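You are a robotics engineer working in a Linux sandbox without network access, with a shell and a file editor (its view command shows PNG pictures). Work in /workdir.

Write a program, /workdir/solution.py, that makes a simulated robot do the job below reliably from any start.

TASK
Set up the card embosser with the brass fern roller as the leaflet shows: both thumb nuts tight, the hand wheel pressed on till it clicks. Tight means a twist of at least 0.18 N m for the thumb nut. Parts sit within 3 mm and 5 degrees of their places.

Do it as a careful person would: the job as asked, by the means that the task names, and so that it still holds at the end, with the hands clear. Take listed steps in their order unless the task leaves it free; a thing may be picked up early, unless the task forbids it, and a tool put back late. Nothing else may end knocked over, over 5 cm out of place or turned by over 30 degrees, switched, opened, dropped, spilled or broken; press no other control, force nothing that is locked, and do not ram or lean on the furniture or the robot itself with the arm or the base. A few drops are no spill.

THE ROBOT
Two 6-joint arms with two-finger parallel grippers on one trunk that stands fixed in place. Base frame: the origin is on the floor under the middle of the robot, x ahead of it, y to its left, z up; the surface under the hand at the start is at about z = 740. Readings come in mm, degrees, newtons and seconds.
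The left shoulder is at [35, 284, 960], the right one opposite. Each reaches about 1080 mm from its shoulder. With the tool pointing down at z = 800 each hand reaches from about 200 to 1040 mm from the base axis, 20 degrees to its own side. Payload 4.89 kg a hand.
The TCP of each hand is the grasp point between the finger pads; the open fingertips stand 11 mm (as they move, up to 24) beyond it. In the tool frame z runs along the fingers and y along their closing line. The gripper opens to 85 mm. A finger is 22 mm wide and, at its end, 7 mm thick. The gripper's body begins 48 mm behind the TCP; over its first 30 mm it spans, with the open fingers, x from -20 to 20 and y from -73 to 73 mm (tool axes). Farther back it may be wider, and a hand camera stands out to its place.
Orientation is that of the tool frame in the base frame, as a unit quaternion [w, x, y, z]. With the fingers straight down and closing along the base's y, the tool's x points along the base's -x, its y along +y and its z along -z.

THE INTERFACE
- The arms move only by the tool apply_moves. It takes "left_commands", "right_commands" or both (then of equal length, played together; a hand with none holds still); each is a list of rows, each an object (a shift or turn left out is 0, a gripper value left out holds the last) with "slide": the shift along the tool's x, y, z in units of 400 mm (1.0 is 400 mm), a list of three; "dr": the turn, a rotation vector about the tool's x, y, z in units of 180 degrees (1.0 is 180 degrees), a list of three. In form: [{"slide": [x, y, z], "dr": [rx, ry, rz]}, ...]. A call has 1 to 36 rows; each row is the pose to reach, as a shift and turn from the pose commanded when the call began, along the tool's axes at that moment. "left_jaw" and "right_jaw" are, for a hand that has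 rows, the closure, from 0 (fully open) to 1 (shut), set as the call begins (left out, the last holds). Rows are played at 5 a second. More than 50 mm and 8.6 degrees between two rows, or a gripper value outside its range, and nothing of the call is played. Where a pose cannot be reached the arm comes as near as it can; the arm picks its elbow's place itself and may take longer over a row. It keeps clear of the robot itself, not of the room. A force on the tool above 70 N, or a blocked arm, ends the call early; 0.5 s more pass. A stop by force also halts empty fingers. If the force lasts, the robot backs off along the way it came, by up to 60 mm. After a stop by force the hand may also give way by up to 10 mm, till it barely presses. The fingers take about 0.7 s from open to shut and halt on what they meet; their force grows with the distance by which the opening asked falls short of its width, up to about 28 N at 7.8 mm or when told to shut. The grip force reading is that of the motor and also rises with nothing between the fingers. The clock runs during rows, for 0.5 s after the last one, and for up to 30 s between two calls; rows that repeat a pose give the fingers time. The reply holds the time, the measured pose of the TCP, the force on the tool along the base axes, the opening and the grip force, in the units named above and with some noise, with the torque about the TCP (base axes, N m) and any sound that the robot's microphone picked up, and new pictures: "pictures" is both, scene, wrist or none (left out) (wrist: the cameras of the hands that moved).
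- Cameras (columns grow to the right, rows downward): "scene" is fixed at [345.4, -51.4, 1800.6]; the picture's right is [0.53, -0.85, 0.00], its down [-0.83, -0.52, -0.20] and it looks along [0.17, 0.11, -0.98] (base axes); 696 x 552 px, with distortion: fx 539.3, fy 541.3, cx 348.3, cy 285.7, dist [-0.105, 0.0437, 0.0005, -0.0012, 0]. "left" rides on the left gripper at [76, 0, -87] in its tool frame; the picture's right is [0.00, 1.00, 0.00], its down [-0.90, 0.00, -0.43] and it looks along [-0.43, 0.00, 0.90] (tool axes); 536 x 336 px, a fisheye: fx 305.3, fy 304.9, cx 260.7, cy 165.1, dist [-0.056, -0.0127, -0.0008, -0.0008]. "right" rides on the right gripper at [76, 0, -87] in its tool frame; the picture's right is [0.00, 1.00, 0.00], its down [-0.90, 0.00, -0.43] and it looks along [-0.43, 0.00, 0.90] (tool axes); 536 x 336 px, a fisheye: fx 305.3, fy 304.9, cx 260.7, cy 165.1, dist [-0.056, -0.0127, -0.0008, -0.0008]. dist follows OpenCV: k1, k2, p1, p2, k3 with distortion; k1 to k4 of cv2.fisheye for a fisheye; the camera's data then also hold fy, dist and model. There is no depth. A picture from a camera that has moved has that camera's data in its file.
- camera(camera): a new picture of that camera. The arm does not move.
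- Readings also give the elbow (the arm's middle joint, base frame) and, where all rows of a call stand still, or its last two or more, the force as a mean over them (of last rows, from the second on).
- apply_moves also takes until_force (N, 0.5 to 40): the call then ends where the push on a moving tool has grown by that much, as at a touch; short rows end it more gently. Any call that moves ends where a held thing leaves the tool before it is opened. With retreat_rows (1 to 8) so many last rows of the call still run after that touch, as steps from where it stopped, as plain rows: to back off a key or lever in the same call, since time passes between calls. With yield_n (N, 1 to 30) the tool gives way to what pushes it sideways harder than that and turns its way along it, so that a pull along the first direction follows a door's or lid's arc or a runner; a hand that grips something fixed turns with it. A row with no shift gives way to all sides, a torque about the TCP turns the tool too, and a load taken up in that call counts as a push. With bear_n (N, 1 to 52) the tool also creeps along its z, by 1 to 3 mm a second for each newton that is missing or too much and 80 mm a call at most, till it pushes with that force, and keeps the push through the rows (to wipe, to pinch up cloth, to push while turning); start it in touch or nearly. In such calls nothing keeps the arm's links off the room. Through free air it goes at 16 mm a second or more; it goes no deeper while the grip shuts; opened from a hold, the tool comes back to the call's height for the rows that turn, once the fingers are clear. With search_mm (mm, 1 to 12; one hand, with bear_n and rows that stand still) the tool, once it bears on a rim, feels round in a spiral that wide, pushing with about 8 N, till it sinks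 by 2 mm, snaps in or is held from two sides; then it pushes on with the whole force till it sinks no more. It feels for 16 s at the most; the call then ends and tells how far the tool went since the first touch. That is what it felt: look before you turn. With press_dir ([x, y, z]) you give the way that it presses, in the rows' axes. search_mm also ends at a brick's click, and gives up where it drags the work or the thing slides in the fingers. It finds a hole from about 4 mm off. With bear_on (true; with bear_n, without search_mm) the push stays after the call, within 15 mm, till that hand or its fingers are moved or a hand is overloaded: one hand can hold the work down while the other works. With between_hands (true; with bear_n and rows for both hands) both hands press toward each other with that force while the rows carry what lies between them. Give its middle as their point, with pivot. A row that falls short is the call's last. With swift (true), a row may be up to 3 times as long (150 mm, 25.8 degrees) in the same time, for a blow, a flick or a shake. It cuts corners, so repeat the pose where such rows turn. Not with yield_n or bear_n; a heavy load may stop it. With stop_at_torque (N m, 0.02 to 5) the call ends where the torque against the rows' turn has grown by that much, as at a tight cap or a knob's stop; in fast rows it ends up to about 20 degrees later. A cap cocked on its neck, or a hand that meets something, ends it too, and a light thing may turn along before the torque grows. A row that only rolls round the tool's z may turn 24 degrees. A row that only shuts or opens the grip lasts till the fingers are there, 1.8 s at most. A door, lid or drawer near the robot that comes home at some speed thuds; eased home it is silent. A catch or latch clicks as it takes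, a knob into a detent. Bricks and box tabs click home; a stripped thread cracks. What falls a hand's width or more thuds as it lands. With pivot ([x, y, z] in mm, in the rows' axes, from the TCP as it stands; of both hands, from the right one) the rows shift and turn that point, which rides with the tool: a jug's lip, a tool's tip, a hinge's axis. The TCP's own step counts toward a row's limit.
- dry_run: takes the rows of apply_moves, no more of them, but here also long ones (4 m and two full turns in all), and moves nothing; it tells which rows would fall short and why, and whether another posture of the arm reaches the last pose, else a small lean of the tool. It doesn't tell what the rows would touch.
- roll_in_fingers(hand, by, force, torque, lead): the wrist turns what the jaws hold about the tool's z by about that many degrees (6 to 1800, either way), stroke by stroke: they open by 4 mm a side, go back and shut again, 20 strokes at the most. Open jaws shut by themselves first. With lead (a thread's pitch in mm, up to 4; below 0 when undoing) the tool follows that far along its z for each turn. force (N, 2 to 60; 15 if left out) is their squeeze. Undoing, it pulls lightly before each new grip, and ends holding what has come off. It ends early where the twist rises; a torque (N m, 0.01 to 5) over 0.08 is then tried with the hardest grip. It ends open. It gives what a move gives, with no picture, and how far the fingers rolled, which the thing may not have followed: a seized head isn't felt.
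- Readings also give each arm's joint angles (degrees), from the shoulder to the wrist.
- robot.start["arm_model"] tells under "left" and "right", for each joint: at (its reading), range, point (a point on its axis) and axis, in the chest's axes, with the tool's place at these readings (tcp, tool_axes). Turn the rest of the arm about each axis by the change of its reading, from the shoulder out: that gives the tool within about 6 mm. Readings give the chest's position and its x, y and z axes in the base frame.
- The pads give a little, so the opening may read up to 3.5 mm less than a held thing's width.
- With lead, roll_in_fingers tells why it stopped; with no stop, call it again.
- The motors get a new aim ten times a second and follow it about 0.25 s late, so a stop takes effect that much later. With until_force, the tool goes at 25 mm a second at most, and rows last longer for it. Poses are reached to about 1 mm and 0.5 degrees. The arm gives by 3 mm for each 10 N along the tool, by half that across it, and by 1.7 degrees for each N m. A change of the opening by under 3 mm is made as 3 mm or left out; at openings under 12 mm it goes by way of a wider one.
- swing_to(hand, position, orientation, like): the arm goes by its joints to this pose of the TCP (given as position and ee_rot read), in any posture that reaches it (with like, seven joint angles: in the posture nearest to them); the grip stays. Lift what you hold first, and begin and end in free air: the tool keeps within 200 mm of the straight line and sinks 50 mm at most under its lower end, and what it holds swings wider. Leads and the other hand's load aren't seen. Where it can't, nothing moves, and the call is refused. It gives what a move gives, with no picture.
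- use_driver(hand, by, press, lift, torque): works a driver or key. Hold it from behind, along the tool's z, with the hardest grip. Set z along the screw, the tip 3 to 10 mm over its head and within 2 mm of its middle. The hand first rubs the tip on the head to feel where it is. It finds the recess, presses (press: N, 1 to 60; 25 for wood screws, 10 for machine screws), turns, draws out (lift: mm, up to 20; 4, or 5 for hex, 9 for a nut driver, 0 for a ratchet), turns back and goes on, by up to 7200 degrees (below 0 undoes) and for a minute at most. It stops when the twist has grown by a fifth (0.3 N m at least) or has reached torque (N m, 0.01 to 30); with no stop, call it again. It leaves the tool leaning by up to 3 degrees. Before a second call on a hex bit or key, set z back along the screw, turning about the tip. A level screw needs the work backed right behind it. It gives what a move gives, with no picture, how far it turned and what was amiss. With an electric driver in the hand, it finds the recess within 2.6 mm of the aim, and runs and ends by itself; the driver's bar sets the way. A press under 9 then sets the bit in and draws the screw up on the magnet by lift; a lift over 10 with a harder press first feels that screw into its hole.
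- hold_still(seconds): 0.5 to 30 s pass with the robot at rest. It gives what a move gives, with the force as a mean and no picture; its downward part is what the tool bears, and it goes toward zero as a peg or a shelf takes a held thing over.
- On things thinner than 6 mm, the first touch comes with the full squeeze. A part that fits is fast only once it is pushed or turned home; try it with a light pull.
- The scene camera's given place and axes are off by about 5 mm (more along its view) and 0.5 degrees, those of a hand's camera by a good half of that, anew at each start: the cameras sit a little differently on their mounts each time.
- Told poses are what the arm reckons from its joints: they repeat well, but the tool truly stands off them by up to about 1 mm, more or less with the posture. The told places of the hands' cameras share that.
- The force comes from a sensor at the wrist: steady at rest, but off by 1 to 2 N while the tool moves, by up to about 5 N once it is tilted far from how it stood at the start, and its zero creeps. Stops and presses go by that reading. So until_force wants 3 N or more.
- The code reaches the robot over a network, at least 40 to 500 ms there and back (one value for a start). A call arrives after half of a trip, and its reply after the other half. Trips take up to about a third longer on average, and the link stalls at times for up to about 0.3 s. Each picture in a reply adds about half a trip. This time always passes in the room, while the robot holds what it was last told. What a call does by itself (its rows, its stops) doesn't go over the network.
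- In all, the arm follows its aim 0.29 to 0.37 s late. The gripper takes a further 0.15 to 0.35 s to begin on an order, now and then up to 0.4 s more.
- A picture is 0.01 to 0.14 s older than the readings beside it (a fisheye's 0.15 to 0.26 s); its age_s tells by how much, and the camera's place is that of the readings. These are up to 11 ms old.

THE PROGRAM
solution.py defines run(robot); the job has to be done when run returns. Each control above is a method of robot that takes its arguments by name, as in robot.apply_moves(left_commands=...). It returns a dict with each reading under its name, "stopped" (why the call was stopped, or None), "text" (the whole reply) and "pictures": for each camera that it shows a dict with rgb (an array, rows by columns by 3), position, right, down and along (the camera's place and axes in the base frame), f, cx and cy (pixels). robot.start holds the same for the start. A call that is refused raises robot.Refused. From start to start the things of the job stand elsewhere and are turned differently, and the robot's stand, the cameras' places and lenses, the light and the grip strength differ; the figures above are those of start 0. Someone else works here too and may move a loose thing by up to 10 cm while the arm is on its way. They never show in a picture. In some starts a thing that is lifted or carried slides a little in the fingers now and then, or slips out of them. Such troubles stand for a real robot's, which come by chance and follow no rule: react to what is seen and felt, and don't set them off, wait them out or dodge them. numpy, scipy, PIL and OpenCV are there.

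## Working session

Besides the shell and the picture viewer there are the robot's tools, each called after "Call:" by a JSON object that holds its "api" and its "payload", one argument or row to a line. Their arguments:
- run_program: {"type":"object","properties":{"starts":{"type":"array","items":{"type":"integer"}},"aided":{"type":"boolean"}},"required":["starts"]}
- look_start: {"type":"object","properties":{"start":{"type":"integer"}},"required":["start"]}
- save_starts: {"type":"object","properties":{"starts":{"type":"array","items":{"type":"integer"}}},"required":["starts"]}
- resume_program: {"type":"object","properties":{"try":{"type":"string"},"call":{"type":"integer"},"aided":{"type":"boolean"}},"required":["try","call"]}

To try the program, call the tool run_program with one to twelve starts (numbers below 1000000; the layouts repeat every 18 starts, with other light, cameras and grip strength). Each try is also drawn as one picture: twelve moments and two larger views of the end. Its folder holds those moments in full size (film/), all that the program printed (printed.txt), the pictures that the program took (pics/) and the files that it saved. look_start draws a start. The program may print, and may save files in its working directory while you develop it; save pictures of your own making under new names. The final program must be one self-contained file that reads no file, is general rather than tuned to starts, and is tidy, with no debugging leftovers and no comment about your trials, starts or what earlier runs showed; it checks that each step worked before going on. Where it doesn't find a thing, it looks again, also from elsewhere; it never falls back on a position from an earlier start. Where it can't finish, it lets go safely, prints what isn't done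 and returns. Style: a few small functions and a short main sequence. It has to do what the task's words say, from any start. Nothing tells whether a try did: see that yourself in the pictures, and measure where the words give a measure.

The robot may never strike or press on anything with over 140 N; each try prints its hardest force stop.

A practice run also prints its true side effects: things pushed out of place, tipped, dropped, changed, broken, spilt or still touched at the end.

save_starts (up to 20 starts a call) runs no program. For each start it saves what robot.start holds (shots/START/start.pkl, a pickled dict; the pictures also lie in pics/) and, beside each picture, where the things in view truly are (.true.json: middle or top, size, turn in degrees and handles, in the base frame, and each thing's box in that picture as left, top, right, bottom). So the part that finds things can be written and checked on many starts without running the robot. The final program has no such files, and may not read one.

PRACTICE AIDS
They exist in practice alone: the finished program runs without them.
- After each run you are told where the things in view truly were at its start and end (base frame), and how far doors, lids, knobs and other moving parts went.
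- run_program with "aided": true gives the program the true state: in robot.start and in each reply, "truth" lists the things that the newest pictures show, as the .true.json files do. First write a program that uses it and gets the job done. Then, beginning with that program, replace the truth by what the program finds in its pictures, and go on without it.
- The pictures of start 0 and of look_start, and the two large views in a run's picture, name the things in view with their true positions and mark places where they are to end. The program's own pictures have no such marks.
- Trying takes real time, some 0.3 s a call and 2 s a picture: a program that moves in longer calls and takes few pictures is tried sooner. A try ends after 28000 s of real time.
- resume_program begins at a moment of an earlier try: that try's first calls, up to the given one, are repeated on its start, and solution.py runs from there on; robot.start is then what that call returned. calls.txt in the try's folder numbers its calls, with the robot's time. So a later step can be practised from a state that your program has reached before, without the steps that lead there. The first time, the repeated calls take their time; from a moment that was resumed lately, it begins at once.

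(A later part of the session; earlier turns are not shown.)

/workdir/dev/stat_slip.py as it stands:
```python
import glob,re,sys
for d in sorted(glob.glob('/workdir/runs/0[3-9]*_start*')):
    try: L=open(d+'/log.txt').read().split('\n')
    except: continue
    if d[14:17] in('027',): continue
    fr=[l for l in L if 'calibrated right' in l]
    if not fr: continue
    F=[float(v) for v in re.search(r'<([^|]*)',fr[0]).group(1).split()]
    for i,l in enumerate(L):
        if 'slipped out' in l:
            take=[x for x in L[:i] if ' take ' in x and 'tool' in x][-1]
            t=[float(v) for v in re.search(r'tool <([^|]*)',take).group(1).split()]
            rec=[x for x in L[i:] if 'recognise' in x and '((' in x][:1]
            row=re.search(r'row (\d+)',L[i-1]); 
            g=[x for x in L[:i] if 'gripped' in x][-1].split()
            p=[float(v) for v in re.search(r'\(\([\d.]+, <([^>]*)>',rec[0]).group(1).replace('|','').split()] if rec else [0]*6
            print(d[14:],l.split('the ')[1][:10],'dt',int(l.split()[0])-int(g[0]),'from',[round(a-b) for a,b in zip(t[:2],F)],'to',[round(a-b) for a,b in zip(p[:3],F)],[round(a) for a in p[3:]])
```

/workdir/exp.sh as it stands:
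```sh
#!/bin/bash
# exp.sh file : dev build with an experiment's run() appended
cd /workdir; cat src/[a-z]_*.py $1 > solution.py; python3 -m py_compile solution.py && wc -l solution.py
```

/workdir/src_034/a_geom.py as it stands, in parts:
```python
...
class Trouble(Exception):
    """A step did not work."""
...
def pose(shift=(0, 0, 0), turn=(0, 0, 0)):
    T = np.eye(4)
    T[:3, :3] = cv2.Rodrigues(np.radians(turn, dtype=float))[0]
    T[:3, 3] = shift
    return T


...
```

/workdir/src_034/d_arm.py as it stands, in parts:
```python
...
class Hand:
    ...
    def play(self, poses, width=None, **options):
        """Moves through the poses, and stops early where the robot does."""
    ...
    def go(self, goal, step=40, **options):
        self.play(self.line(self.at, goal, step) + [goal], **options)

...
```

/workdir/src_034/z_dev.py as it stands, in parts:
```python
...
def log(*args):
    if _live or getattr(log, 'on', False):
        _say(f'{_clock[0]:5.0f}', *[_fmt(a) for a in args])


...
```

Call:
{"api": "run_program", "payload": {
  "starts": [204,205,206,207,208,209,210,211,212,213,214,215]
}}

```text
start 204: the program ran to its end; ended at 1008 s after 397 calls; force stops 0; side effects: none; picture: runs/041_start204/film.png
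truly, at the start (base frame, mm): rubber roller middle [766.0, 432.0, 772.0], turned 5.0 degrees; fern roller middle [837.0, 447.0, 772.0], turned 5.0 degrees; pressure block middle [799.0, -269.0, 752.0], turned 29.0 degrees; pressure block middle [1052.0, -126.0, 752.0], turned -174.0 degrees; bridge plate middle [734.0, -66.0, 755.0], turned -129.0 degrees; thumb nut middle [775.0, 213.0, 747.0], turned 82.0 degrees; thumb nut middle [866.0, -208.0, 747.0], turned -52.0 degrees; hand wheel middle [900.0, -116.0, 772.0], turned 167.0 degrees
truly, at the end (base frame, mm): rubber roller middle [835.0, 117.0, 784.0], turned 0.0 degrees; fern roller middle [835.0, 125.0, 820.0], turned 0.0 degrees; pressure block middle [835.0, 70.0, 842.0], turned 90.0 degrees; pressure block middle [835.0, 180.0, 842.0], turned -90.0 degrees; bridge plate middle [835.0, 125.0, 870.0], turned 90.0 degrees; thumb nut middle [855.0, 180.0, 870.0], turned -117.0 degrees; thumb nut middle [815.0, 70.0, 870.0], turned 109.0 degrees; hand wheel middle [835.0, 48.0, 784.0], turned -180.0 degrees; yellow t-shirt middle [733.0, -596.0, 762.0], its own corners (two of the hem, then the upper outer ends) [[714.0, -648.0, 743.0], [732.0, -589.0, 742.0], [800.0, -617.0, 741.0], [621.0, -546.0, 741.0]], the middle of its top edge [741.0, -539.0, 742.0], 22% lying open
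82 Trying again: the pressure block is no longer where it was.
1002 The embosser is set up.

start 205: the program ran to its end; ended at 846 s after 337 calls; force stops 0; side effects: none; picture: runs/041_start205/film.png
truly, at the start (base frame, mm): rubber roller middle [546.0, 323.0, 772.0], turned -7.0 degrees; fern roller middle [619.0, 322.0, 772.0], turned -7.0 degrees; pressure block middle [617.0, -410.0, 752.0], turned -92.0 degrees; pressure block middle [709.0, -179.0, 752.0], turned 44.0 degrees; bridge plate middle [893.0, -405.0, 755.0], turned -174.0 degrees; thumb nut middle [781.0, -370.0, 747.0], turned -39.0 degrees; thumb nut middle [661.0, -277.0, 747.0], turned -147.0 degrees; hand wheel middle [939.0, -231.0, 772.0], turned 178.0 degrees; ribbed roller middle [690.0, 314.0, 772.0], turned -7.0 degrees; embosser leaflet middle [867.0, 28.0, 873.0], turned -92.0 degrees; roller cradle middle [620.0, 322.0, 757.0], turned -97.0 degrees
truly, at the end (base frame, mm): rubber roller middle [685.0, -33.0, 784.0], turned 0.0 degrees; fern roller middle [685.0, -25.0, 820.0], turned 0.0 degrees; pressure block middle [685.0, -80.0, 842.0], turned -90.0 degrees; bridge plate middle [685.0, -25.0, 870.0], turned -90.0 degrees; thumb nut middle [665.0, -80.0, 870.0], turned 67.0 degrees; thumb nut middle [705.0, 30.0, 870.0], turned -11.0 degrees; hand wheel middle [685.0, -102.0, 784.0], turned 180.0 degrees; gift tray middle [555.0, 570.0, 760.0], turned -90.0 degrees; roller cradle middle [620.0, 322.0, 757.0], turned -97.0 degrees; ribbed roller middle [690.0, 314.0, 772.0], turned -7.0 degrees; yellow t-shirt middle [583.0, -746.0, 762.0], its own corners (two of the hem, then the upper outer ends) [[564.0, -798.0, 743.0], [582.0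, -739.0, 742.0], [650.0, -767.0, 741.0], [471.0, -696.0, 741.0]], the middle of its top edge [591.0, -689.0, 742.0], 22% lying open; orange sock middle [544.0, 779.0, 746.0], its own corners (two of the hem, then the upper outer ends) [[442.0, 883.0, 747.0], [504.0, 726.0, 747.0], [678.0, 706.0, 748.0], [681.0, 763.0, 749.0]], the middle of its top edge [522.0, 797.0, 743.0], 100% lying open
839 The embosser is set up.

start 206: the program ran to its end; ended at 1254 s after 435 calls; force stops 0; side effects: none; picture: runs/041_start206/film.png
truly, at the start (base frame, mm): rubber roller middle [733.0, 333.0, 772.0], turned -2.0 degrees; fern roller middle [805.0, 340.0, 772.0], turned -2.0 degrees; pressure block middle [682.0, -117.0, 752.0], turned -172.0 degrees; pressure block middle [764.0, -328.0, 752.0], turned 9.0 degrees; bridge plate middle [771.0, -218.0, 755.0], turned -98.0 degrees; thumb nut middle [955.0, -424.0, 747.0], turned -139.0 degrees; thumb nut middle [871.0, -368.0, 747.0], turned -11.0 degrees; hand wheel middle [1029.0, -285.0, 772.0], turned -168.0 degrees
truly, at the end (base frame, mm): rubber roller middle [785.0, -33.0, 784.0], turned 0.0 degrees; fern roller middle [785.0, -24.0, 820.0], turned 0.0 degrees; pressure block middle [785.0, 30.0, 842.0], turned 90.0 degrees; pressure block middle [785.0, -80.0, 842.0], turned 90.0 degrees; bridge plate middle [785.0, -26.0, 870.0], turned -89.0 degrees; thumb nut middle [765.0, -80.0, 870.0], turned -23.0 degrees; thumb nut middle [805.0, 30.0, 870.0], turned -115.0 degrees; hand wheel middle [785.0, -102.0, 784.0], turned -180.0 degrees; gift tray middle [655.0, 570.0, 760.0], turned -90.0 degrees
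263 Trying again: the pressure block slipped out of the fingers.
515 Trying again: the thumb nut slipped out of the fingers.
577 Trying again: the thumb nut slipped out of the fingers.
713 Trying again: the thumb nut slipped out of the fingers.
1246 The embosser is set up.

start 207: the program ran to its end; ended at 790 s after 330 calls; force stops 0; side effects: none; picture: runs/041_start207/film.png
truly, at the start (base frame, mm): rubber roller middle [546.0, 207.0, 772.0], turned -14.0 degrees; fern roller middle [618.0, 198.0, 772.0], turned -14.0 degrees; pressure block middle [642.0, -442.0, 752.0], turned -116.0 degrees; pressure block middle [581.0, -18.0, 752.0], turned 178.0 degrees; bridge plate middle [665.0, -346.0, 755.0], turned -153.0 degrees; thumb nut middle [836.0, -331.0, 747.0], turned -29.0 degrees; thumb nut middle [557.0, -91.0, 747.0], turned 104.0 degrees; hand wheel middle [913.0, -370.0, 772.0], turned -156.0 degrees; ribbed roller middle [687.0, 180.0, 772.0], turned -14.0 degrees; roller cradle middle [618.0, 197.0, 757.0], turned -104.0 degrees; embosser leaflet middle [852.0, 9.0, 873.0], turned -92.0 degrees
truly, at the end (base frame, mm): rubber roller middle [685.0, -83.0, 784.0], turned 0.0 degrees; fern roller middle [685.0, -75.0, 820.0], turned 0.0 degrees; pressure block middle [685.0, -130.0, 842.0], turned -90.0 degrees; bridge plate middle [685.0, -75.0, 870.0], turned -90.0 degrees; thumb nut middle [665.0, -130.0, 870.0], turned 65.0 degrees; thumb nut middle [705.0, -20.0, 870.0], turned -114.0 degrees; hand wheel middle [685.0, -152.0, 784.0], turned 180.0 degrees; gift tray middle [555.0, 520.0, 760.0], turned -90.0 degrees; orange sock middle [544.0, 729.0, 746.0], its own corners (two of the hem, then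 the upper outer ends) [[442.0, 833.0, 747.0], [504.0, 676.0, 747.0], [678.0, 656.0, 748.0], [681.0, 713.0, 749.0]], the middle of its top edge [522.0, 747.0, 743.0], 100% lying open
783 The embosser is set up.

start 208: the program ran to its end; ended at 1017 s after 354 calls; force stops 0; side effects: none; picture: runs/041_start208/film.png
truly, at the start (base frame, mm): rubber roller middle [704.0, 424.0, 772.0], turned -1.0 degrees; fern roller middle [776.0, 432.0, 772.0], turned -1.0 degrees; pressure block middle [572.0, 323.0, 752.0], turned 75.0 degrees; pressure block middle [535.0, -280.0, 752.0], turned 120.0 degrees; bridge plate middle [678.0, -150.0, 755.0], turned -128.0 degrees; thumb nut middle [834.0, -227.0, 747.0], turned 59.0 degrees; thumb nut middle [584.0, 136.0, 747.0], turned -106.0 degrees; hand wheel middle [844.0, -131.0, 772.0], turned -176.0 degrees; chock block middle [843.0, -131.0, 746.0], turned -86.0 degrees; embosser leaflet middle [880.0, 124.0, 873.0], turned -91.0 degrees
truly, at the end (base frame, mm): rubber roller middle [685.0, 117.0, 784.0], turned 0.0 degrees; fern roller middle [685.0, 125.0, 820.0], turned 0.0 degrees; pressure block middle [685.0, 70.0, 842.0], turned 90.0 degrees; bridge plate middle [684.0, 125.0, 870.0], turned -90.0 degrees; thumb nut middle [665.0, 70.0, 870.0], turned -144.0 degrees; thumb nut middle [705.0, 180.0, 870.0], turned 22.0 degrees; hand wheel middle [685.0, 48.0, 784.0], turned -180.0 degrees; yellow t-shirt middle [583.0, -596.0, 762.0], its own corners (two of the hem, then the upper outer ends) [[564.0, -648.0, 743.0], [582.0, -589.0, 742.0], [650.0, -617.0, 741.0], [471.0, -546.0, 741.0]], the middle of its top edge [591.0, -539.0, 742.0], 22% lying open; gift tray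 middle [555.0, 720.0, 760.0], turned -90.0 degrees
673 Trying again: the fingers did not close on the part.
1009 The embosser is set up.

start 209: the program ran to its end; ended at 870 s after 362 calls; force stops 0; side effects: none; picture: runs/041_start209/film.png
truly, at the start (base frame, mm): rubber roller middle [706.0, 290.0, 772.0], turned 4.0 degrees; fern roller middle [777.0, 303.0, 772.0], turned 4.0 degrees; pressure block middle [796.0, 120.0, 752.0], turned 165.0 degrees; pressure block middle [854.0, -399.0, 752.0], turned 78.0 degrees; bridge plate middle [691.0, -299.0, 755.0], turned 70.0 degrees; thumb nut middle [797.0, -172.0, 747.0], turned 2.0 degrees; thumb nut middle [806.0, -330.0, 747.0], turned -115.0 degrees; hand wheel middle [917.0, -294.0, 772.0], turned -151.0 degrees; roller cradle middle [778.0, 303.0, 757.0], turned -86.0 degrees
truly, at the end (base frame, mm): rubber roller middle [835.0, -33.0, 784.0], turned 0.0 degrees; fern roller middle [835.0, -25.0, 820.0], turned 0.0 degrees; bridge plate middle [835.0, -25.0, 870.0], turned 90.0 degrees; thumb nut middle [855.0, 30.0, 870.0], turned 93.0 degrees; thumb nut middle [815.0, -80.0, 870.0], turned -25.0 degrees; hand wheel middle [835.0, -102.0, 784.0], turned 0.0 degrees; gift tray middle [705.0, 570.0, 760.0], turned -90.0 degrees
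201 Trying again: the pressure block is no longer where it was.
864 The embosser is set up.

start 210: the program ran to its end; ended at 811 s after 337 calls; force stops 0; side effects: none; picture: runs/041_start210/film.png
truly, at the start (base frame, mm): rubber roller middle [701.0, 349.0, 772.0], turned 8.0 degrees; fern roller middle [771.0, 367.0, 772.0], turned 8.0 degrees; pressure block middle [578.0, -48.0, 752.0], turned 129.0 degrees; pressure block middle [728.0, -197.0, 752.0], turned -151.0 degrees; bridge plate middle [690.0, -338.0, 755.0], turned 93.0 degrees; thumb nut middle [558.0, 60.0, 747.0], turned 134.0 degrees; thumb nut middle [653.0, -211.0, 747.0], turned 137.0 degrees; hand wheel middle [860.0, -238.0, 772.0], turned 170.0 degrees; roller cradle middle [772.0, 367.0, 757.0], turned -82.0 degrees; ribbed roller middle [843.0, 377.0, 772.0], turned 8.0 degrees; embosser leaflet middle [864.0, 26.0, 873.0], turned -88.0 degrees
truly, at the end (base frame, mm): rubber roller middle [685.0, 17.0, 784.0], turned 0.0 degrees; fern roller middle [685.0, 25.0, 820.0], turned 0.0 degrees; pressure block middle [685.0, -30.0, 842.0], turned -90.0 degrees; bridge plate middle [686.0, 25.0, 870.0], turned -90.0 degrees; thumb nut middle [705.0, 80.0, 870.0], turned -133.0 degrees; thumb nut middle [665.0, -30.0, 870.0], turned -115.0 degrees; hand wheel middle [685.0, -52.0, 784.0], turned 0.0 degrees; gift tray middle [555.0, 620.0, 760.0], turned -90.0 degrees; yellow t-shirt middle [583.0, -696.0, 762.0], its own corners (two of the hem, then the upper outer ends) [[564.0, -748.0, 743.0], [582.0, -689.0, 742.0], [650.0, -717.0, 741.0], [471.0, -646.0, 741.0]], the middle of its top edge [591.0, -639.0, 742.0], 22% lying open
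805 The embosser is set up.

start 211: the program ran to its end; ended at 844 s after 356 calls; force stops 0; side effects: none; picture: runs/041_start211/film.png
truly, at the start (base frame, mm): rubber roller middle [625.0, 225.0, 772.0], turned 27.0 degrees; fern roller middle [685.0, 266.0, 772.0], turned 27.0 degrees; pressure block middle [828.0, -195.0, 752.0], turned -158.0 degrees; pressure block middle [731.0, -312.0, 752.0], turned 11.0 degrees; bridge plate middle [680.0, -206.0, 755.0], turned -107.0 degrees; thumb nut middle [978.0, -260.0, 747.0], turned -16.0 degrees; thumb nut middle [640.0, -58.0, 747.0], turned -131.0 degrees; hand wheel middle [906.0, -215.0, 772.0], turned 152.0 degrees; roller cradle middle [686.0, 266.0, 757.0], turned -63.0 degrees; ribbed roller middle [749.0, 299.0, 772.0], turned 27.0 degrees; chock block middle [904.0, -214.0, 746.0], turned -118.0 degrees
truly, at the end (base frame, mm): rubber roller middle [735.0, 17.0, 784.0], turned 0.0 degrees; fern roller middle [735.0, 25.0, 820.0], turned 0.0 degrees; pressure block middle [735.0, -30.0, 842.0], turned 90.0 degrees; bridge plate middle [736.0, 26.0, 870.0], turned -90.0 degrees; thumb nut middle [715.0, -30.0, 870.0], turned 65.0 degrees; thumb nut middle [755.0, 80.0, 870.0], turned 7.0 degrees; hand wheel middle [735.0, -52.0, 784.0], turned 0.0 degrees; gift tray middle [605.0, 620.0, 760.0], turned -90.0 degrees; yellow t-shirt middle [633.0, -696.0, 762.0], its own corners (two of the hem, then the upper outer ends) [[614.0, -748.0, 743.0], [632.0, -689.0, 742.0], [700.0, -717.0, 741.0], [521.0, -646.0, 741.0]], the middle of its top edge [641.0, -639.0, 742.0], 22% lying open; roller cradle middle [686.0, 266.0, 757.0], turned -63.0 degrees
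254 Trying again: the fingers did not close on the part.
838 The embosser is set up.

start 212: the program ran to its end; ended at 795 s after 344 calls; force stops 0; side effects: none; picture: runs/041_start212/film.png
truly, at the start (base frame, mm): rubber roller middle [682.0, 323.0, 772.0], turned 2.0 degrees; fern roller middle [754.0, 335.0, 772.0], turned 2.0 degrees; pressure block middle [889.0, -417.0, 752.0], turned -40.0 degrees; pressure block middle [641.0, 86.0, 752.0], turned 53.0 degrees; bridge plate middle [710.0, -368.0, 755.0], turned -11.0 degrees; thumb nut middle [750.0, -157.0, 747.0], turned 27.0 degrees; thumb nut middle [612.0, -5.0, 747.0], turned 157.0 degrees; hand wheel middle [871.0, -303.0, 772.0], turned 176.0 degrees; chock block middle [870.0, -303.0, 746.0], turned -94.0 degrees; roller cradle middle [755.0, 335.0, 757.0], turned -88.0 degrees
truly, at the end (base frame, mm): rubber roller middle [735.0, -33.0, 784.0], turned 0.0 degrees; fern roller middle [735.0, -25.0, 820.0], turned 0.0 degrees; bridge plate middle [735.0, -26.0, 870.0], turned 90.0 degrees; thumb nut middle [715.0, -80.0, 870.0], turned -28.0 degrees; thumb nut middle [755.0, 30.0, 870.0], turned -69.0 degrees; hand wheel middle [735.0, -102.0, 784.0], turned 0.0 degrees; gift tray middle [605.0, 570.0, 760.0], turned -90.0 degrees; yellow t-shirt middle [633.0, -746.0, 762.0], its own corners (two of the hem, then the upper outer ends) [[614.0, -798.0, 743.0], [632.0, -739.0, 742.0], [700.0, -767.0, 741.0], [521.0, -696.0, 741.0]], the middle of its top edge [641.0, -689.0, 742.0], 22% lying open
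261 Trying again: the pressure block is no longer where it was.
789 The embosser is set up.

start 213: the program ran to its end; ended at 855 s after 336 calls; force stops 0; side effects: none; picture: runs/041_start213/film.png
truly, at the start (base frame, mm): rubber roller middle [695.0, 338.0, 772.0], turned 10.0 degrees; fern roller middle [765.0, 359.0, 772.0], turned 10.0 degrees; pressure block middle [759.0, 192.0, 752.0], turned -84.0 degrees; pressure block middle [1008.0, -287.0, 752.0], turned -30.0 degrees; bridge plate middle [785.0, -80.0, 755.0], turned -58.0 degrees; thumb nut middle [735.0, -251.0, 747.0], turned 29.0 degrees; thumb nut middle [891.0, -208.0, 747.0], turned -23.0 degrees; hand wheel middle [1027.0, -221.0, 772.0], turned 164.0 degrees; roller cradle middle [765.0, 360.0, 757.0], turned -80.0 degrees
truly, at the end (base frame, mm): rubber roller middle [835.0, 67.0, 784.0], turned 0.0 degrees; fern roller middle [835.0, 75.0, 820.0], turned 0.0 degrees; pressure block middle [835.0, 130.0, 842.0], turned -90.0 degrees; pressure block middle [835.0, 20.0, 842.0], turned -90.0 degrees; bridge plate middle [836.0, 75.0, 870.0], turned -90.0 degrees; thumb nut middle [815.0, 20.0, 870.0], turned 108.0 degrees; thumb nut middle [855.0, 130.0, 870.0], turned 109.0 degrees; hand wheel middle [835.0, -2.0, 784.0], turned -180.0 degrees
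849 The embosser is set up.

start 214: the program ran to its end; ended at 832 s after 359 calls; force stops 0; side effects: none; picture: runs/041_start214/film.png
truly, at the start (base frame, mm): rubber roller middle [777.0, 378.0, 772.0], turned -5.0 degrees; fern roller middle [850.0, 380.0, 772.0], turned -5.0 degrees; pressure block middle [739.0, -259.0, 752.0], turned -80.0 degrees; pressure block middle [817.0, -168.0, 752.0], turned 112.0 degrees; bridge plate middle [903.0, -310.0, 755.0], turned 92.0 degrees; thumb nut middle [783.0, -372.0, 747.0], turned 60.0 degrees; thumb nut middle [711.0, -40.0, 747.0], turned -44.0 degrees; hand wheel middle [1024.0, -285.0, 772.0], turned -148.0 degrees
truly, at the end (base frame, mm): rubber roller middle [835.0, 17.0, 784.0], turned 0.0 degrees; fern roller middle [835.0, 25.0, 820.0], turned 0.0 degrees; pressure block middle [835.0, 80.0, 842.0], turned 90.0 degrees; bridge plate middle [835.0, 25.0, 870.0], turned -90.0 degrees; thumb nut middle [815.0, -30.0, 870.0], turned 156.0 degrees; thumb nut middle [855.0, 80.0, 870.0], turned 66.0 degrees; hand wheel middle [835.0, -52.0, 784.0], turned -180.0 degrees; gift tray middle [705.0, 620.0, 760.0], turned -90.0 degrees
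827 The embosser is set up.

start 215: the program ran to its end; ended at 871 s after 333 calls; force stops 0; side effects: none; picture: runs/041_start215/film.png
truly, at the start (base frame, mm): rubber roller middle [694.0, 435.0, 772.0], turned -1.0 degrees; fern roller middle [766.0, 443.0, 772.0], turned -1.0 degrees; pressure block middle [530.0, 89.0, 752.0], turned -39.0 degrees; pressure block middle [659.0, 193.0, 752.0], turned -148.0 degrees; bridge plate middle [593.0, -179.0, 755.0], turned 75.0 degrees; thumb nut middle [714.0, -279.0, 747.0], turned -111.0 degrees; thumb nut middle [776.0, -264.0, 747.0], turned 80.0 degrees; hand wheel middle [771.0, -209.0, 772.0], turned -180.0 degrees; chock block middle [769.0, -209.0, 746.0], turned -90.0 degrees; roller cradle middle [767.0, 443.0, 757.0], turned -91.0 degrees; embosser leaflet middle [856.0, 54.0, 873.0], turned -87.0 degrees
truly, at the end (base frame, mm): rubber roller middle [685.0, 67.0, 784.0], turned 0.0 degrees; fern roller middle [685.0, 75.0, 820.0], turned 0.0 degrees; pressure block middle [685.0, 20.0, 842.0], turned -90.0 degrees; pressure block middle [685.0, 130.0, 842.0], turned -90.0 degrees; bridge plate middle [686.0, 74.0, 870.0], turned 90.0 degrees; thumb nut middle [665.0, 20.0, 870.0], turned 31.0 degrees; thumb nut middle [705.0, 130.0, 870.0], turned 158.0 degrees; hand wheel middle [685.0, -2.0, 784.0], turned -180.0 degrees; yellow t-shirt middle [583.0, -646.0, 762.0], its own corners (two of the hem, then the upper outer ends) [[564.0, -698.0, 743.0], [582.0, -639.0, 742.0], [650.0, -667.0, 741.0], [471.0, -596.0, 741.0]], the middle of its top edge [591.0, -589.0, 742.0], 22% lying open; gift tray middle [555.0, 670.0, 760.0], turned -90.0 degrees
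201 Trying again: the pressure block is no longer where it was.
865 The embosser is set up.
```

```bash
cd /workdir; cp -r src src_041; cat > dev/tw.sh <<'E'
#!/bin/bash
cd /workdir
for d in runs/$1_start*; do echo -n "${d#runs/}: snap $(grep 'press.*snap' $d/log.txt | awk '{printf "%s ", $3}') $(grep -c LEANT $d/log.txt) $(grep stopped $d/log.txt | grep -oE '(thud|crack|click)[a-z ]*' | tr '\n' ' ')"
awk '/twist/{n++; if($3>b){a=b;b=$3} else if($3>a) a=$3; w=$5; t=1; next} t{printf " | n%d %.2f %.2f last %s (%.1f)", n, a, b, l, w; t=0; a=0; b=0; n=0} {l=""} END{print ""}' $d/log.txt; done
E
chmod +x dev/tw.sh; dev/tw.sh 041; python3 dev/stat_slip.py | grep ^041; grep -v -E 'twist|stroke' runs/041_start208/log.txt | awk '$1>640 && $1<800 || /\[k0[4-5]/' | cut -c1-230 | tail -32
```

```text
041_start204: snap 22  0  | n14 0.32 0.36 last  (24.4) | n10 0.31 0.41 last  (24.0)
041_start205: snap 18  0  | n8 0.33 0.36 last  (24.3) | n8 0.35 0.39 last  (24.3)
041_start206: snap 18  0  | n6 0.31 0.33 last  (24.6) | n6 0.31 0.34 last  (24.2)
041_start207: snap 22  0  | n7 0.31 0.36 last  (24.4) | n8 0.28 0.40 last  (24.4)
041_start208: snap 18  0  | n16 0.30 0.34 last  (24.0) | n5 0.31 0.33 last  (24.0)
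041_start209: snap 22  0  | n8 0.34 0.44 last  (24.3) | n8 0.32 0.37 last  (24.3)
041_start210: snap 18  0  | n9 0.33 0.42 last  (24.4) | n10 0.33 0.35 last  (24.0)
041_start211: snap 22  0  | n7 0.31 0.34 last  (24.0) | n7 0.33 0.38 last  (24.0)
041_start212: snap 22  0  | n8 0.31 0.34 last  (24.4) | n8 0.30 0.38 last  (24.4)
041_start213: snap 22  0  | n4 0.32 0.35 last  (25.2) | n8 0.29 0.37 last  (24.5)
041_start214: snap 18  0  | n4 0.33 0.35 last  (24.7) | n10 0.30 0.43 last  (24.5)
041_start215: snap 18  0  | n6 0.26 0.41 last  (23.9) | n5 0.33 0.35 last  (24.5)
041_start206 pressure b dt 5 from [-103, -92] to [-109, 18, 0] [0, 0, 69]
041_start206 thumb nut  dt 13 from [86, -344] to [-100, -40, 0] [0, 0, 0]
041_start206 thumb nut  dt 10 from [-102, -40] to [43, 94, 16] [180, 0, 0]
041_start206 thumb nut  dt 5 from [-20, 181] to [-13, 166, 0] [0, 0, 0]
  655 recognise thumb nut <834.4 -226.4 740.5 | 0.0 0.0 0.0> ((0.96, <834.4 -227.4 740.5 | 0.0 0.0 0.0>))
  670   gripped <-0.3 0.6 0.1 | -0.1 0.3 -0.1> 0.00 25.20 [-0.10 0.30 0.60]
  673 !! Trying again: the fingers did not close on the part.
  685 recognise thumb nut <834.4 -227.4 740.5 | 0.0 0.0 0.0> ((0.97, <750.4 -172.0 740.5 | 0.0 0.0 0.0>))
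  708   gripped <-0.0 0.1 0.1 | -0.2 -0.0 -0.1> 25.60 30.30 [0.50 1.00 0.70]
  716   gripped <-0.1 0.2 -0.6 | -0.2 -0.0 -0.2> 24.00 30.50 [-0.30 0.80 1.10]
   [k040_line_up]   731   frame here 0.59 <-0.0 0.1 0.0 | 0.0 0.0 -0.0>
  733   lined up <-0.1 0.2 8.1 | 0.3 0.0 -0.2> [0.20 1.00 0.70]
  735    stopped: stopped in row 4 (right hand): the force on the tool changed by as much as was asked; the commanded  
  735   in <0.1 -0.5 4.9 | 0.1 0.1 -0.2> [-1.00 -0.40 1.40]
  748   pulled 0.10 [-0.10 0.70 -7.90] <0.3 -0.3 4.1 | 0.1 0.3 88.9>
  769 recognise thumb nut <664.8 70.1 866.7 | 0.3 -0.1 -90.6> ((0.97, <665.5 70.6 866.4 | 0.4 -0.8 -1.6>))
   [k041_inspect]   769 in seat? 0.23 0.90 <0.2 0.1 3.9 | 0.4 -0.8 -1.6>
  782   gripped <-0.0 0.0 -0.8 | 0.1 -0.1 0.0> 25.60 30.50 [2.40 1.00 1.10]
  799   gripped <-0.2 0.1 0.1 | 0.3 -0.2 0.0> 25.60 30.60 [0.70 -0.10 0.70]
   [k042_inspect]   897 in seat? 0.35 1.50 <0.2 0.0 -0.3 | -0.6 -1.4 -2.4>
   [k043_inspect]   926 recognise hand wheel <844.6 -130.8 772.0 | 0.0 0.0 4.2> ((0.83, <844.1 -130.9 772.0 | 0.0 0.0 4.3>))
   [k044_inspect]   926 in seat? 233.54 3.99 <157.9 -179.7 -12.0 | 0.0 0.0 4.0>
   [k045_take]   937 take right hand wheel 0.91 <0.6 -0.2 0.0 | 0.0 0.0 0.1> tool <845.2 -138.1 783.2 | -121.1 112.2 21.3> 20.00
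   [k046_hold]   950   hold 0.63 <-0.3 0.0 -0.1 | 0.0 0.0 0.0> 0.60 <-0.1 -0.0 -0.2 | -0.0 -0.5 -0.0>
   [k047_line_up]   950   frame here 0.71 <-0.1 -0.1 0.0 | 0.0 0.0 -0.0>
   [k048_inspect]   975 in seat? 1.25 0.97 <-0.6 -0.4 -1.0 | -1.0 -0.4 0.1>
   [k049_inspect]  1009 in seat? 1.05 0.68 <-0.4 0.8 -0.5 | -0.7 -0.2 0.0>
```

```bash
cd /workdir/dev; cat t_map.py; cat t_map5.py
```

```text
"""t_map.py run kind : where on the bench a part can be taken with the embosser built so far"""
from refit import *
import t_plan
from multiprocessing import Pool
def bench_of(run):
    d=load_bench('/workdir/runs/'+run); b=t_plan.setup(int(run.split('start')[1])%18)
    for h,f in zip(b.hands,d['frames']): h.frame=f
    b.frame=d['frame']; b.tall=d['tall']; b.fixed=[TABLE_TOP]+d['fixed'][1:]; b.stands={}
    b.loose=[Part(K[n],T,s) for n,T,s in d['loose']]
    for p in b.loose: b.note_stand(p)
    return b
b=bench_of(sys.argv[1]); idx=int(sys.argv[2]); kind,seat=STEPS[idx]
b.fitted=[Part(k,b.frame@s) for k,s in STEPS[:idx]]; b.loose=[p for p in b.loose if p.kind is WHEEL]
def one(xy):
    part=Part(kind,pose((*(b.frame[:2,3]+xy),740),(0,0,(xy[0]*7+xy[1]*3)%180))@kind.lying(0,0))
    if clearance(carry(part.at,kind.skin),[s for s in b.obstacles() if s is not TABLE_TOP])<0.5: return '#'
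    if plan_fitting(b,part,seat,b.obstacles(part),1): return '.'
    try: plan_moving(b,part,seat); return 'm'
    except Trouble: return 'X'
if __name__=='__main__':
    ys=list(range(140,-281,-20))
    print('frame',b.frame[:3,3].round(),'leaflet',(b.tall[-1].points.min(0)-b.frame[:3,3]).round(),(b.tall[-1].points.max(0)-b.frame[:3,3]).round())
    with Pool(2) as P:
        for x in range(145,-96,-20): print(f'{x:5d}',' '.join(P.map(one,[(x,y) for y in ys])),flush=True)
from t_loop import *
from multiprocessing import Pool
import time
b=bench_of(sys.argv[1]); b.loose=[p for p in b.loose if norm(p.at[:2,3]-b.frame[:2,3]-(65,16))>20]
seat=STEPS[5][1]; rest=int(sys.argv[2])
def one(xy):
    part=Part(NUT,pose((*(b.frame[:2,3]+xy),740),(0,0,(xy[0]*7+xy[1]*3)%360 if rest==1 else 0))@NUT.lying(*NUT.rests[rest][:2]))
    if clearance(carry(part.at,NUT.corners),[s for s in b.obstacles() if s is not TABLE_TOP])<0: return '     #    '
    try: p=plan_moving(b,part,seat); T=p.start@p.grip.tool; return f'{p.hand.name[0]}c{p.grip.cost:<2}l{lean_of(T):<2.0f}s{(p.grip.width-25)*8:<2.0f}'
    except Trouble: return '     X    '
if __name__=='__main__':
    ys=list(range(75,-76,-15)); print('     ',' '.join(f'{y:^10}' for y in ys))
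    with Pool(2) as P:
        for x in (78,72,67,63): print(f'{x:5d}',' '.join(P.map(one,[(x,y) for y in ys])),flush=True)
```

```bash
cd /workdir/dev; export OMP_NUM_THREADS=1 OPENBLAS_NUM_THREADS=1; time timeout 570 python3 t_map.py 041_start206 5
```

```text
frame [786. -25. 740.] leaflet [  90. -210.    2.] [252. 213. 266.]
  145 # # # # # # # # # # # # # # # # # # # m . .
  125 # # # # # # # # # # # # # # # # # # # . . .
  105 # # # # # # # # # # # # # # # # # # # . . .
   85 # # # # # # # # # # # # # # # # # m . . . .
   65 . . . # m # # X # # m m . . . . . . . . . .
   45 . . . # # # # # # # # # . . . . . . . . . .
   25 . . m # # # # # # # # # m . . . . . . . . .
    5 . m m # # # # # # # # # m m . . . . . . . .
  -15 . . m # # # # # # # # # m . . . . . . . . .
  -35 . . m # # # # # # # # # m . . . . . . . . .
  -55 . . . # # # # # # # # # . . . . . . . . . .
  -75 . . . . m m m m m m m . . . . . . . . . . .
  -95 . . . . . . . . . . . . . . . . . . . . . .
real	1m54.376s
user	3m29.340s
sys	0m0.155s
```

```bash
cd /workdir; cat dev/exp7.py; for d in runs/027*; do echo "== $d"; cut -c1-150 $d/printed.txt; done
```

```text
def force_rest(bench, part, rank):
    kind, obstacles, places = part.kind, bench.obstacles(part), free_places(bench, part)
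    others = [solid for solid in obstacles if solid is not TABLE_TOP]
    for plan, place in product(by_cost(islice(turnings(bench, part, rank, obstacles), 12))[:4], places):
        goals = [pose(place, (0, 0, yaw)) @ plan.goal for yaw in np.random.permutation(range(0, 360, 30))]
        for goal in goals:
            if grip_room(plan.hand, raised(goal, DROP), plan.grip, obstacles) > 10 and clearance(carry(goal, kind.skin), others) >= 20:
                take(bench, part, plan)
                put_down(bench, plan.hand, goal)
                return True
    log('EXP no way to rank', rank)


def fittable(bench, part, seat):
    if plan_fitting(bench, part, seat, bench.obstacles(part)):
        return True
    plan = plan_moving(bench, part, seat)
    take(bench, part, plan)
    put_down(bench, plan.hand, plan.goal)


def drop(bench, part, seat, height, lean):
    plan = plan_fitting(bench, part, seat, bench.obstacles(part))
    take(bench, part, plan)
    hand = plan.hand
    place = free_places(bench, part)[0]
    T = aimed(place + (60, 0, height + 30), hand.heading(hand.at), 0)
    bench.travel(hand, T)
    T = aimed(place + (60, 0, height + 30), hand.heading(T) + np.random.uniform(-60, 60), lean)
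    bench.travel(hand, T)
    hand.load = None
    way = np.r_[-np.sign((T - bench.frame)[1, 3]) * np.array([0, 1]), 0.5]
    hand.play([pose(way * d) @ T for d in (20, 40, 60, 80)], hand.width + 10)
    part.at = pose(way * 40) @ T @ hand.hold
    hand.lost = part
    recover(bench)


def run(robot):
    bench = Bench(robot)
    prepare(bench)
    seats = dict(STEPS)
    near = lambda kind: min((p for p in bench.loose if p.kind is kind), key=lambda p: p.at[0, 3])
    nut, block, bridge = near(NUT), near(BLOCK), near(BRIDGE)
    for part, ranks in ((nut, (1, 2)), (block, (np.random.choice((1, 2)), 3))):
        try:
            seat = seats[part.kind]
            for rank in ranks:
                find(bench, part, seat)
                force_rest(bench, part, rank)
            log('EXP laid', part.kind.name, ranks)
            persist(bench, fittable, part, seat)
            print('EXP flipped back', part.kind.name)
        except Trouble as e:
            print('EXP TROUBLE', e)
            recover(bench)
    for part in (block, nut, bridge, block, nut):
        try:
            seat = seats[part.kind]
            persist(bench, fittable, part, seat)
            height, lean = np.random.uniform(30, 120), np.random.uniform(0, 30)
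            drop(bench, part, seat, height, lean)
            log('EXP dropped', part.kind.name, height, lean)
            persist(bench, fittable, part, seat)
            print('EXP got back', part.kind.name)
        except Trouble as e:
            print('EXP TROUBLE', e)
            recover(bench)
== runs/027_start126
235 EXP flipped back thumb nut
332 Trying again: the pressure block slipped out of the fingers.
392 EXP flipped back pressure block
489 EXP got back pressure block
537 EXP got back thumb nut
566 EXP TROUBLE the bridge plate slipped out of the fingers
663 EXP got back pressure block
776 Trying again: the thumb nut slipped out of the fingers.
836 EXP got back thumb nut
== runs/027_start127
231 EXP flipped back thumb nut
411 EXP flipped back pressure block
499 EXP got back pressure block
628 EXP got back thumb nut
670 EXP got back bridge plate
763 EXP got back pressure block
807 EXP got back thumb nut
== runs/027_start135
192 Trying again: the thumb nut slipped out of the fingers.
247 EXP flipped back thumb nut
416 EXP flipped back pressure block
532 Trying again: the pressure block slipped out of the fingers.
547 EXP got back pressure block
630 EXP got back thumb nut
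667 EXP got back bridge plate
765 EXP got back pressure block
820 EXP got back thumb nut
== runs/027_start136
166 EXP flipped back thumb nut
220 EXP TROUBLE the pressure block is no longer where it was
357 EXP got back pressure block
499 EXP got back thumb nut
542 EXP got back bridge plate
623 EXP got back pressure block
678 EXP got back thumb nut
== runs/027_start138
234 EXP flipped back thumb nut
336 EXP flipped back pressure block
482 EXP got back pressure block
581 EXP got back thumb nut
627 EXP got back bridge plate
752 EXP got back pressure block
1655 EXP TROUBLE the thumb nut could not be fitted
== runs/027_start141
139 EXP TROUBLE the thumb nut slipped out of the fingers
162 EXP TROUBLE the pressure block is no longer where it was
488 Trying again: the pressure block slipped out of the fingers.
1232 EXP TROUBLE the pressure block could not be fitted
1370 EXP got back thumb nut
1425 EXP got back bridge plate
2238 Trying again: the pressure block slipped out of the fingers.
2458 EXP TROUBLE the pressure block could not be fitted
2607 EXP got back thumb nut
```

```bash
cd /workdir; cat > dev/exp25.py <<'E'


_carry_low, _dropped = carry_low, set()


def carry_low(bench, hand, place):
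    _carry_low(bench, hand, place)
    part, step = hand.load, len(bench.fitted)
    if step in (3, 4, 5, 6) and step not in _dropped:
        _dropped.add(step)
        side = np.sign((place - bench.frame)[1, 3]) if step != 4 else -1
        off = np.random.choice([0, 1]) * np.array([np.random.uniform(-8, 4), side * np.random.uniform(0, 16), 0])
        hand.go(pose(off) @ hand.at)
        hand.lost, hand.load = part, None
        part.at = hand.at @ hand.hold
        hand.play([hand.at] * 4, hand.width + 8)
        raise Trouble(f'EXP dropped {part.kind.name} at {off.round()}')
E
./exp.sh dev/exp25.py
```

```text
1550 solution.py
```

Call:
{"api": "run_program", "payload": {
  "starts": [216,217,218,221,223,228]
}}

```text
start 216: the program ran to its end; ended at 1222 s after 448 calls; force stops 0; side effects: none; picture: runs/042_start216/film.png
truly, at the start (base frame, mm): rubber roller middle [578.0, 313.0, 772.0], turned 31.0 degrees; fern roller middle [635.0, 357.0, 772.0], turned 31.0 degrees; pressure block middle [580.0, -271.0, 752.0], turned -101.0 degrees; pressure block middle [823.0, -256.0, 752.0], turned 67.0 degrees; bridge plate middle [568.0, 70.0, 755.0], turned 99.0 degrees; thumb nut middle [667.0, -181.0, 747.0], turned 134.0 degrees; thumb nut middle [562.0, -161.0, 747.0], turned 81.0 degrees; hand wheel middle [833.0, -182.0, 772.0], turned -142.0 degrees; roller cradle middle [636.0, 357.0, 757.0], turned -59.0 degrees; ribbed roller middle [697.0, 394.0, 772.0], turned 31.0 degrees; embosser leaflet middle [873.0, 87.0, 873.0], turned -90.0 degrees
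truly, at the end (base frame, mm): rubber roller middle [685.0, 67.0, 784.0], turned 0.0 degrees; fern roller middle [685.0, 76.0, 820.0], turned 0.0 degrees; pressure block middle [685.0, 20.0, 842.0], turned -90.0 degrees; bridge plate middle [685.0, 75.0, 870.0], turned 90.0 degrees; thumb nut middle [705.0, 130.0, 870.0], turned -24.0 degrees; thumb nut middle [665.0, 20.0, 870.0], turned -55.0 degrees; hand wheel middle [685.0, -2.0, 784.0], turned 180.0 degrees; yellow t-shirt middle [583.0, -646.0, 762.0], its own corners (two of the hem, then the upper outer ends) [[564.0, -698.0, 743.0], [582.0, -639.0, 742.0], [650.0, -667.0, 741.0], [471.0, -596.0, 741.0]], the middle of its top edge [591.0, -589.0, 742.0], 22% lying open; roller cradle middle [636.0, 357.0, 757.0], turned -59.0 degrees; gift tray middle [555.0, 670.0, 760.0], turned -90.0 degrees; ribbed roller middle [697.0, 394.0, 772.0], turned 31.0 degrees
234 Trying again: the pressure block slipped out of the fingers.
267 Trying again: the pressure block slipped out of the fingers.
386 Trying again: EXP dropped pressure block at [-0. -0.  0.].
444 Trying again: EXP dropped bridge plate at [-6. -2.  0.].
557 Trying again: EXP dropped thumb nut at [-5.  5.  0.].
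898 Trying again: EXP dropped thumb nut at [ -3. -14.   0.].
1216 The embosser is set up.

start 217: the program ran to its end; ended at 1174 s after 438 calls; force stops 0; side effects: none; picture: runs/042_start217/film.png
truly, at the start (base frame, mm): rubber roller middle [593.0, 364.0, 772.0], turned 5.0 degrees; fern roller middle [664.0, 378.0, 772.0], turned 5.0 degrees; pressure block middle [598.0, 72.0, 752.0], turned -75.0 degrees; pressure block middle [768.0, -104.0, 752.0], turned 53.0 degrees; bridge plate middle [674.0, -153.0, 755.0], turned 82.0 degrees; thumb nut middle [610.0, -22.0, 747.0], turned 121.0 degrees; thumb nut middle [604.0, -324.0, 747.0], turned -116.0 degrees; hand wheel middle [846.0, -271.0, 772.0], turned 141.0 degrees; ribbed roller middle [736.0, 384.0, 772.0], turned 5.0 degrees; roller cradle middle [665.0, 378.0, 757.0], turned -85.0 degrees; embosser leaflet middle [908.0, 65.0, 873.0], turned -89.0 degrees
truly, at the end (base frame, mm): rubber roller middle [735.0, 67.0, 784.0], turned 0.0 degrees; fern roller middle [735.0, 75.0, 820.0], turned 0.0 degrees; pressure block middle [735.0, 130.0, 842.0], turned -90.0 degrees; pressure block middle [735.0, 20.0, 842.0], turned 90.0 degrees; bridge plate middle [735.0, 75.0, 870.0], turned 90.0 degrees; thumb nut middle [755.0, 130.0, 870.0], turned -22.0 degrees; thumb nut middle [715.0, 20.0, 870.0], turned -21.0 degrees; hand wheel middle [735.0, -2.0, 784.0], turned 0.0 degrees; yellow t-shirt middle [633.0, -646.0, 762.0], its own corners (two of the hem, then the upper outer ends) [[614.0, -698.0, 743.0], [632.0, -639.0, 742.0], [700.0, -667.0, 741.0], [521.0, -596.0, 741.0]], the middle of its top edge [641.0, -589.0, 742.0], 22% lying open; roller cradle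 middle [665.0, 378.0, 757.0], turned -85.0 degrees; gift tray middle [605.0, 670.0, 760.0], turned -90.0 degrees; ribbed roller middle [736.0, 384.0, 772.0], turned 5.0 degrees
205 Trying again: the pressure block is no longer where it was.
306 Trying again: EXP dropped pressure block at [-0. -0.  0.].
355 Trying again: EXP dropped bridge plate at [-7. -9.  0.].
617 Trying again: EXP dropped thumb nut at [-0. 14.  0.].
910 Trying again: EXP dropped thumb nut at [ 0. -0.  0.].
1168 The embosser is set up.

start 218: the program ran to its end; ended at 2022 s after 653 calls; force stops 0; side effects: none; picture: runs/042_start218/film.png
truly, at the start (base frame, mm): rubber roller middle [687.0, 367.0, 772.0], turned 6.0 degrees; fern roller middle [758.0, 383.0, 772.0], turned 6.0 degrees; pressure block middle [684.0, 10.0, 752.0], turned -73.0 degrees; pressure block middle [697.0, -180.0, 752.0], turned -99.0 degrees; bridge plate middle [746.0, -367.0, 755.0], turned -169.0 degrees; thumb nut middle [835.0, -263.0, 747.0], turned -141.0 degrees; thumb nut middle [816.0, -42.0, 747.0], turned -48.0 degrees; hand wheel middle [964.0, -249.0, 772.0], turned -169.0 degrees
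truly, at the end (base frame, mm): rubber roller middle [785.0, 67.0, 784.0], turned 0.0 degrees; fern roller middle [785.0, 75.0, 820.0], turned 0.0 degrees; pressure block middle [785.0, 130.0, 842.0], turned -90.0 degrees; pressure block middle [785.0, 20.0, 842.0], turned -90.0 degrees; bridge plate middle [788.0, 62.0, 882.0], turned -90.0 degrees; thumb nut middle [835.0, -263.0, 747.0], turned -141.0 degrees; thumb nut middle [816.0, -42.0, 747.0], turned -48.0 degrees; hand wheel middle [964.0, -249.0, 772.0], turned -169.0 degrees; yellow t-shirt middle [683.0, -646.0, 762.0], its own corners (two of the hem, then the upper outer ends) [[664.0, -698.0, 743.0], [682.0, -639.0, 742.0], [750.0, -667.0, 741.0], [571.0, -596.0, 741.0]], the middle of its top edge [691.0, -589.0, 742.0], 22% lying open; gift tray middle [655.0, 670.0, 760.0], turned -90.0 degrees
260 Trying again: the pressure block is no longer where it was.
308 Trying again: EXP dropped pressure block at [-0. -0.  0.].
370 Trying again: EXP dropped bridge plate at [ -1. -12.   0.].
531 Trying again: the bridge plate is not to be seen.
752 Trying again: the bridge plate is not to be seen.
939 Trying again: the bridge plate is not to be seen.
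1111 Trying again: the bridge plate is not to be seen.
1283 Trying again: the bridge plate is not to be seen.
1442 Trying again: the bridge plate is not to be seen.
1636 Trying again: the bridge plate is not to be seen.
1807 Trying again: the bridge plate is not to be seen.
2014 Trying again: the bridge plate is not to be seen.
2014 Stopped: the bridge plate could not be fitted. Not fitted: bridge plate, thumb nut, thumb nut, hand wheel

start 221: the program ran to its end; ended at 1122 s after 450 calls; force stops 0; side effects: none; picture: runs/042_start221/film.png
truly, at the start (base frame, mm): rubber roller middle [735.0, 183.0, 772.0], turned 30.0 degrees; fern roller middle [793.0, 226.0, 772.0], turned 30.0 degrees; pressure block middle [703.0, -423.0, 752.0], turned 111.0 degrees; pressure block middle [784.0, -272.0, 752.0], turned 140.0 degrees; bridge plate middle [875.0, -359.0, 755.0], turned -83.0 degrees; thumb nut middle [900.0, -59.0, 747.0], turned -7.0 degrees; thumb nut middle [700.0, -173.0, 747.0], turned -54.0 degrees; hand wheel middle [1052.0, -341.0, 772.0], turned 176.0 degrees
truly, at the end (base frame, mm): rubber roller middle [835.0, -83.0, 784.0], turned 0.0 degrees; fern roller middle [835.0, -75.0, 820.0], turned 0.0 degrees; pressure block middle [835.0, -130.0, 842.0], turned 90.0 degrees; pressure block middle [835.0, -20.0, 842.0], turned 90.0 degrees; bridge plate middle [836.0, -75.0, 870.0], turned 90.0 degrees; thumb nut middle [855.0, -20.0, 870.0], turned 67.0 degrees; thumb nut middle [815.0, -130.0, 870.0], turned 159.0 degrees; hand wheel middle [835.0, -152.0, 784.0], turned -180.0 degrees; gift tray middle [705.0, 520.0, 760.0], turned -90.0 degrees
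346 Trying again: EXP dropped pressure block at [-4. -2.  0.].
476 Trying again: EXP dropped bridge plate at [ 0. -0.  0.].
536 Trying again: EXP dropped thumb nut at [0. 0. 0.].
709 Trying again: EXP dropped thumb nut at [-2. -8.  0.].
1117 The embosser is set up.

start 223: the program ran to its end; ended at 1339 s after 538 calls; force stops 0; side effects: none; picture: runs/042_start223/film.png
truly, at the start (base frame, mm): rubber roller middle [546.0, 323.0, 772.0], turned -7.0 degrees; fern roller middle [619.0, 322.0, 772.0], turned -7.0 degrees; pressure block middle [617.0, -410.0, 752.0], turned -92.0 degrees; pressure block middle [709.0, -179.0, 752.0], turned 44.0 degrees; bridge plate middle [893.0, -405.0, 755.0], turned -174.0 degrees; thumb nut middle [781.0, -370.0, 747.0], turned -39.0 degrees; thumb nut middle [661.0, -277.0, 747.0], turned -147.0 degrees; hand wheel middle [939.0, -231.0, 772.0], turned 178.0 degrees; embosser leaflet middle [867.0, 28.0, 873.0], turned -92.0 degrees; ribbed roller middle [690.0, 314.0, 772.0], turned -7.0 degrees; roller cradle middle [620.0, 322.0, 757.0], turned -97.0 degrees
truly, at the end (base frame, mm): rubber roller middle [685.0, -33.0, 784.0], turned 0.0 degrees; fern roller middle [685.0, -25.0, 820.0], turned 0.0 degrees; pressure block middle [685.0, -80.0, 842.0], turned -90.0 degrees; pressure block middle [685.0, 30.0, 842.0], turned 90.0 degrees; bridge plate middle [685.0, -25.0, 870.0], turned -89.0 degrees; thumb nut middle [665.0, -80.0, 870.0], turned 63.0 degrees; thumb nut middle [705.0, 30.0, 870.0], turned 148.0 degrees; hand wheel middle [685.0, -102.0, 784.0], turned -180.0 degrees; gift tray middle [555.0, 570.0, 760.0], turned -90.0 degrees; roller cradle middle [619.0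, 322.0, 757.0], turned -97.0 degrees; ribbed roller middle [690.0, 314.0, 772.0], turned -7.0 degrees; yellow t-shirt middle [583.0, -746.0, 762.0], its own corners (two of the hem, then the upper outer ends) [[564.0, -798.0, 743.0], [582.0, -739.0, 742.0], [650.0, -767.0, 741.0], [471.0, -696.0, 741.0]], the middle of its top edge [591.0, -689.0, 742.0], 22% lying open; orange sock middle [544.0, 779.0, 746.0], its own corners (two of the hem, then the upper outer ends) [[442.0, 883.0, 747.0], [504.0, 726.0, 747.0], [678.0, 706.0, 748.0], [681.0, 763.0, 749.0]], the middle of its top edge [522.0, 797.0, 743.0], 100% lying open
284 Trying again: the pressure block slipped out of the fingers.
365 Trying again: EXP dropped pressure block at [  1. -16.   0.].
405 Trying again: the pressure block slipped out of the fingers.
578 Trying again: the bridge plate slipped out of the fingers.
616 Trying again: EXP dropped bridge plate at [ 0. -6.  0.].
854 Trying again: the thumb nut slipped out of the fingers.
902 Trying again: EXP dropped thumb nut at [-0.  0.  0.].
1113 Trying again: EXP dropped thumb nut at [-0. -0.  0.].
1332 The embosser is set up.

start 228: the program ran to its end; ended at 1386 s after 557 calls; force stops 0; side effects: none; picture: runs/042_start228/film.png
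truly, at the start (base frame, mm): rubber roller middle [701.0, 349.0, 772.0], turned 8.0 degrees; fern roller middle [771.0, 367.0, 772.0], turned 8.0 degrees; pressure block middle [578.0, -48.0, 752.0], turned 129.0 degrees; pressure block middle [728.0, -197.0, 752.0], turned -151.0 degrees; bridge plate middle [690.0, -338.0, 755.0], turned 93.0 degrees; thumb nut middle [558.0, 60.0, 747.0], turned 134.0 degrees; thumb nut middle [653.0, -211.0, 747.0], turned 137.0 degrees; hand wheel middle [860.0, -238.0, 772.0], turned 170.0 degrees; embosser leaflet middle [864.0, 26.0, 873.0], turned -88.0 degrees; roller cradle middle [772.0, 367.0, 757.0], turned -82.0 degrees; ribbed roller middle [843.0, 377.0, 772.0], turned 8.0 degrees
truly, at the end (base frame, mm): rubber roller middle [685.0, 17.0, 784.0], turned 0.0 degrees; fern roller middle [685.0, 26.0, 820.0], turned 0.0 degrees; pressure block middle [685.0, -30.0, 842.0], turned -90.0 degrees; bridge plate middle [685.0, 25.0, 870.0], turned -90.0 degrees; thumb nut middle [705.0, 80.0, 870.0], turned -68.0 degrees; thumb nut middle [665.0, -30.0, 870.0], turned -70.0 degrees; hand wheel middle [685.0, -52.0, 784.0], turned 177.0 degrees; gift tray middle [555.0, 620.0, 760.0], turned -90.0 degrees; yellow t-shirt middle [583.0, -696.0, 762.0], its own corners (two of the hem, then the upper outer ends) [[564.0, -748.0, 743.0], [582.0, -689.0, 742.0], [650.0, -717.0, 741.0], [471.0, -646.0, 741.0]], the middle of its top edge [591.0, -639.0, 742.0], 22% lying open
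281 Trying again: EXP dropped pressure block at [-2. -3.  0.].
360 Trying again: the pressure block slipped out of the fingers.
452 Trying again: EXP dropped bridge plate at [ 0. -0.  0.].
505 Trying again: EXP dropped thumb nut at [-7. 12.  0.].
548 Trying again: the fingers did not close on the part.
695 Trying again: the thumb nut slipped out of the fingers.
723 Trying again: the thumb nut slipped out of the fingers.
957 Trying again: EXP dropped thumb nut at [ -0. -14.   0.].
1087 Trying again: the thumb nut slipped out of the fingers.
1380 The embosser is set up.
```

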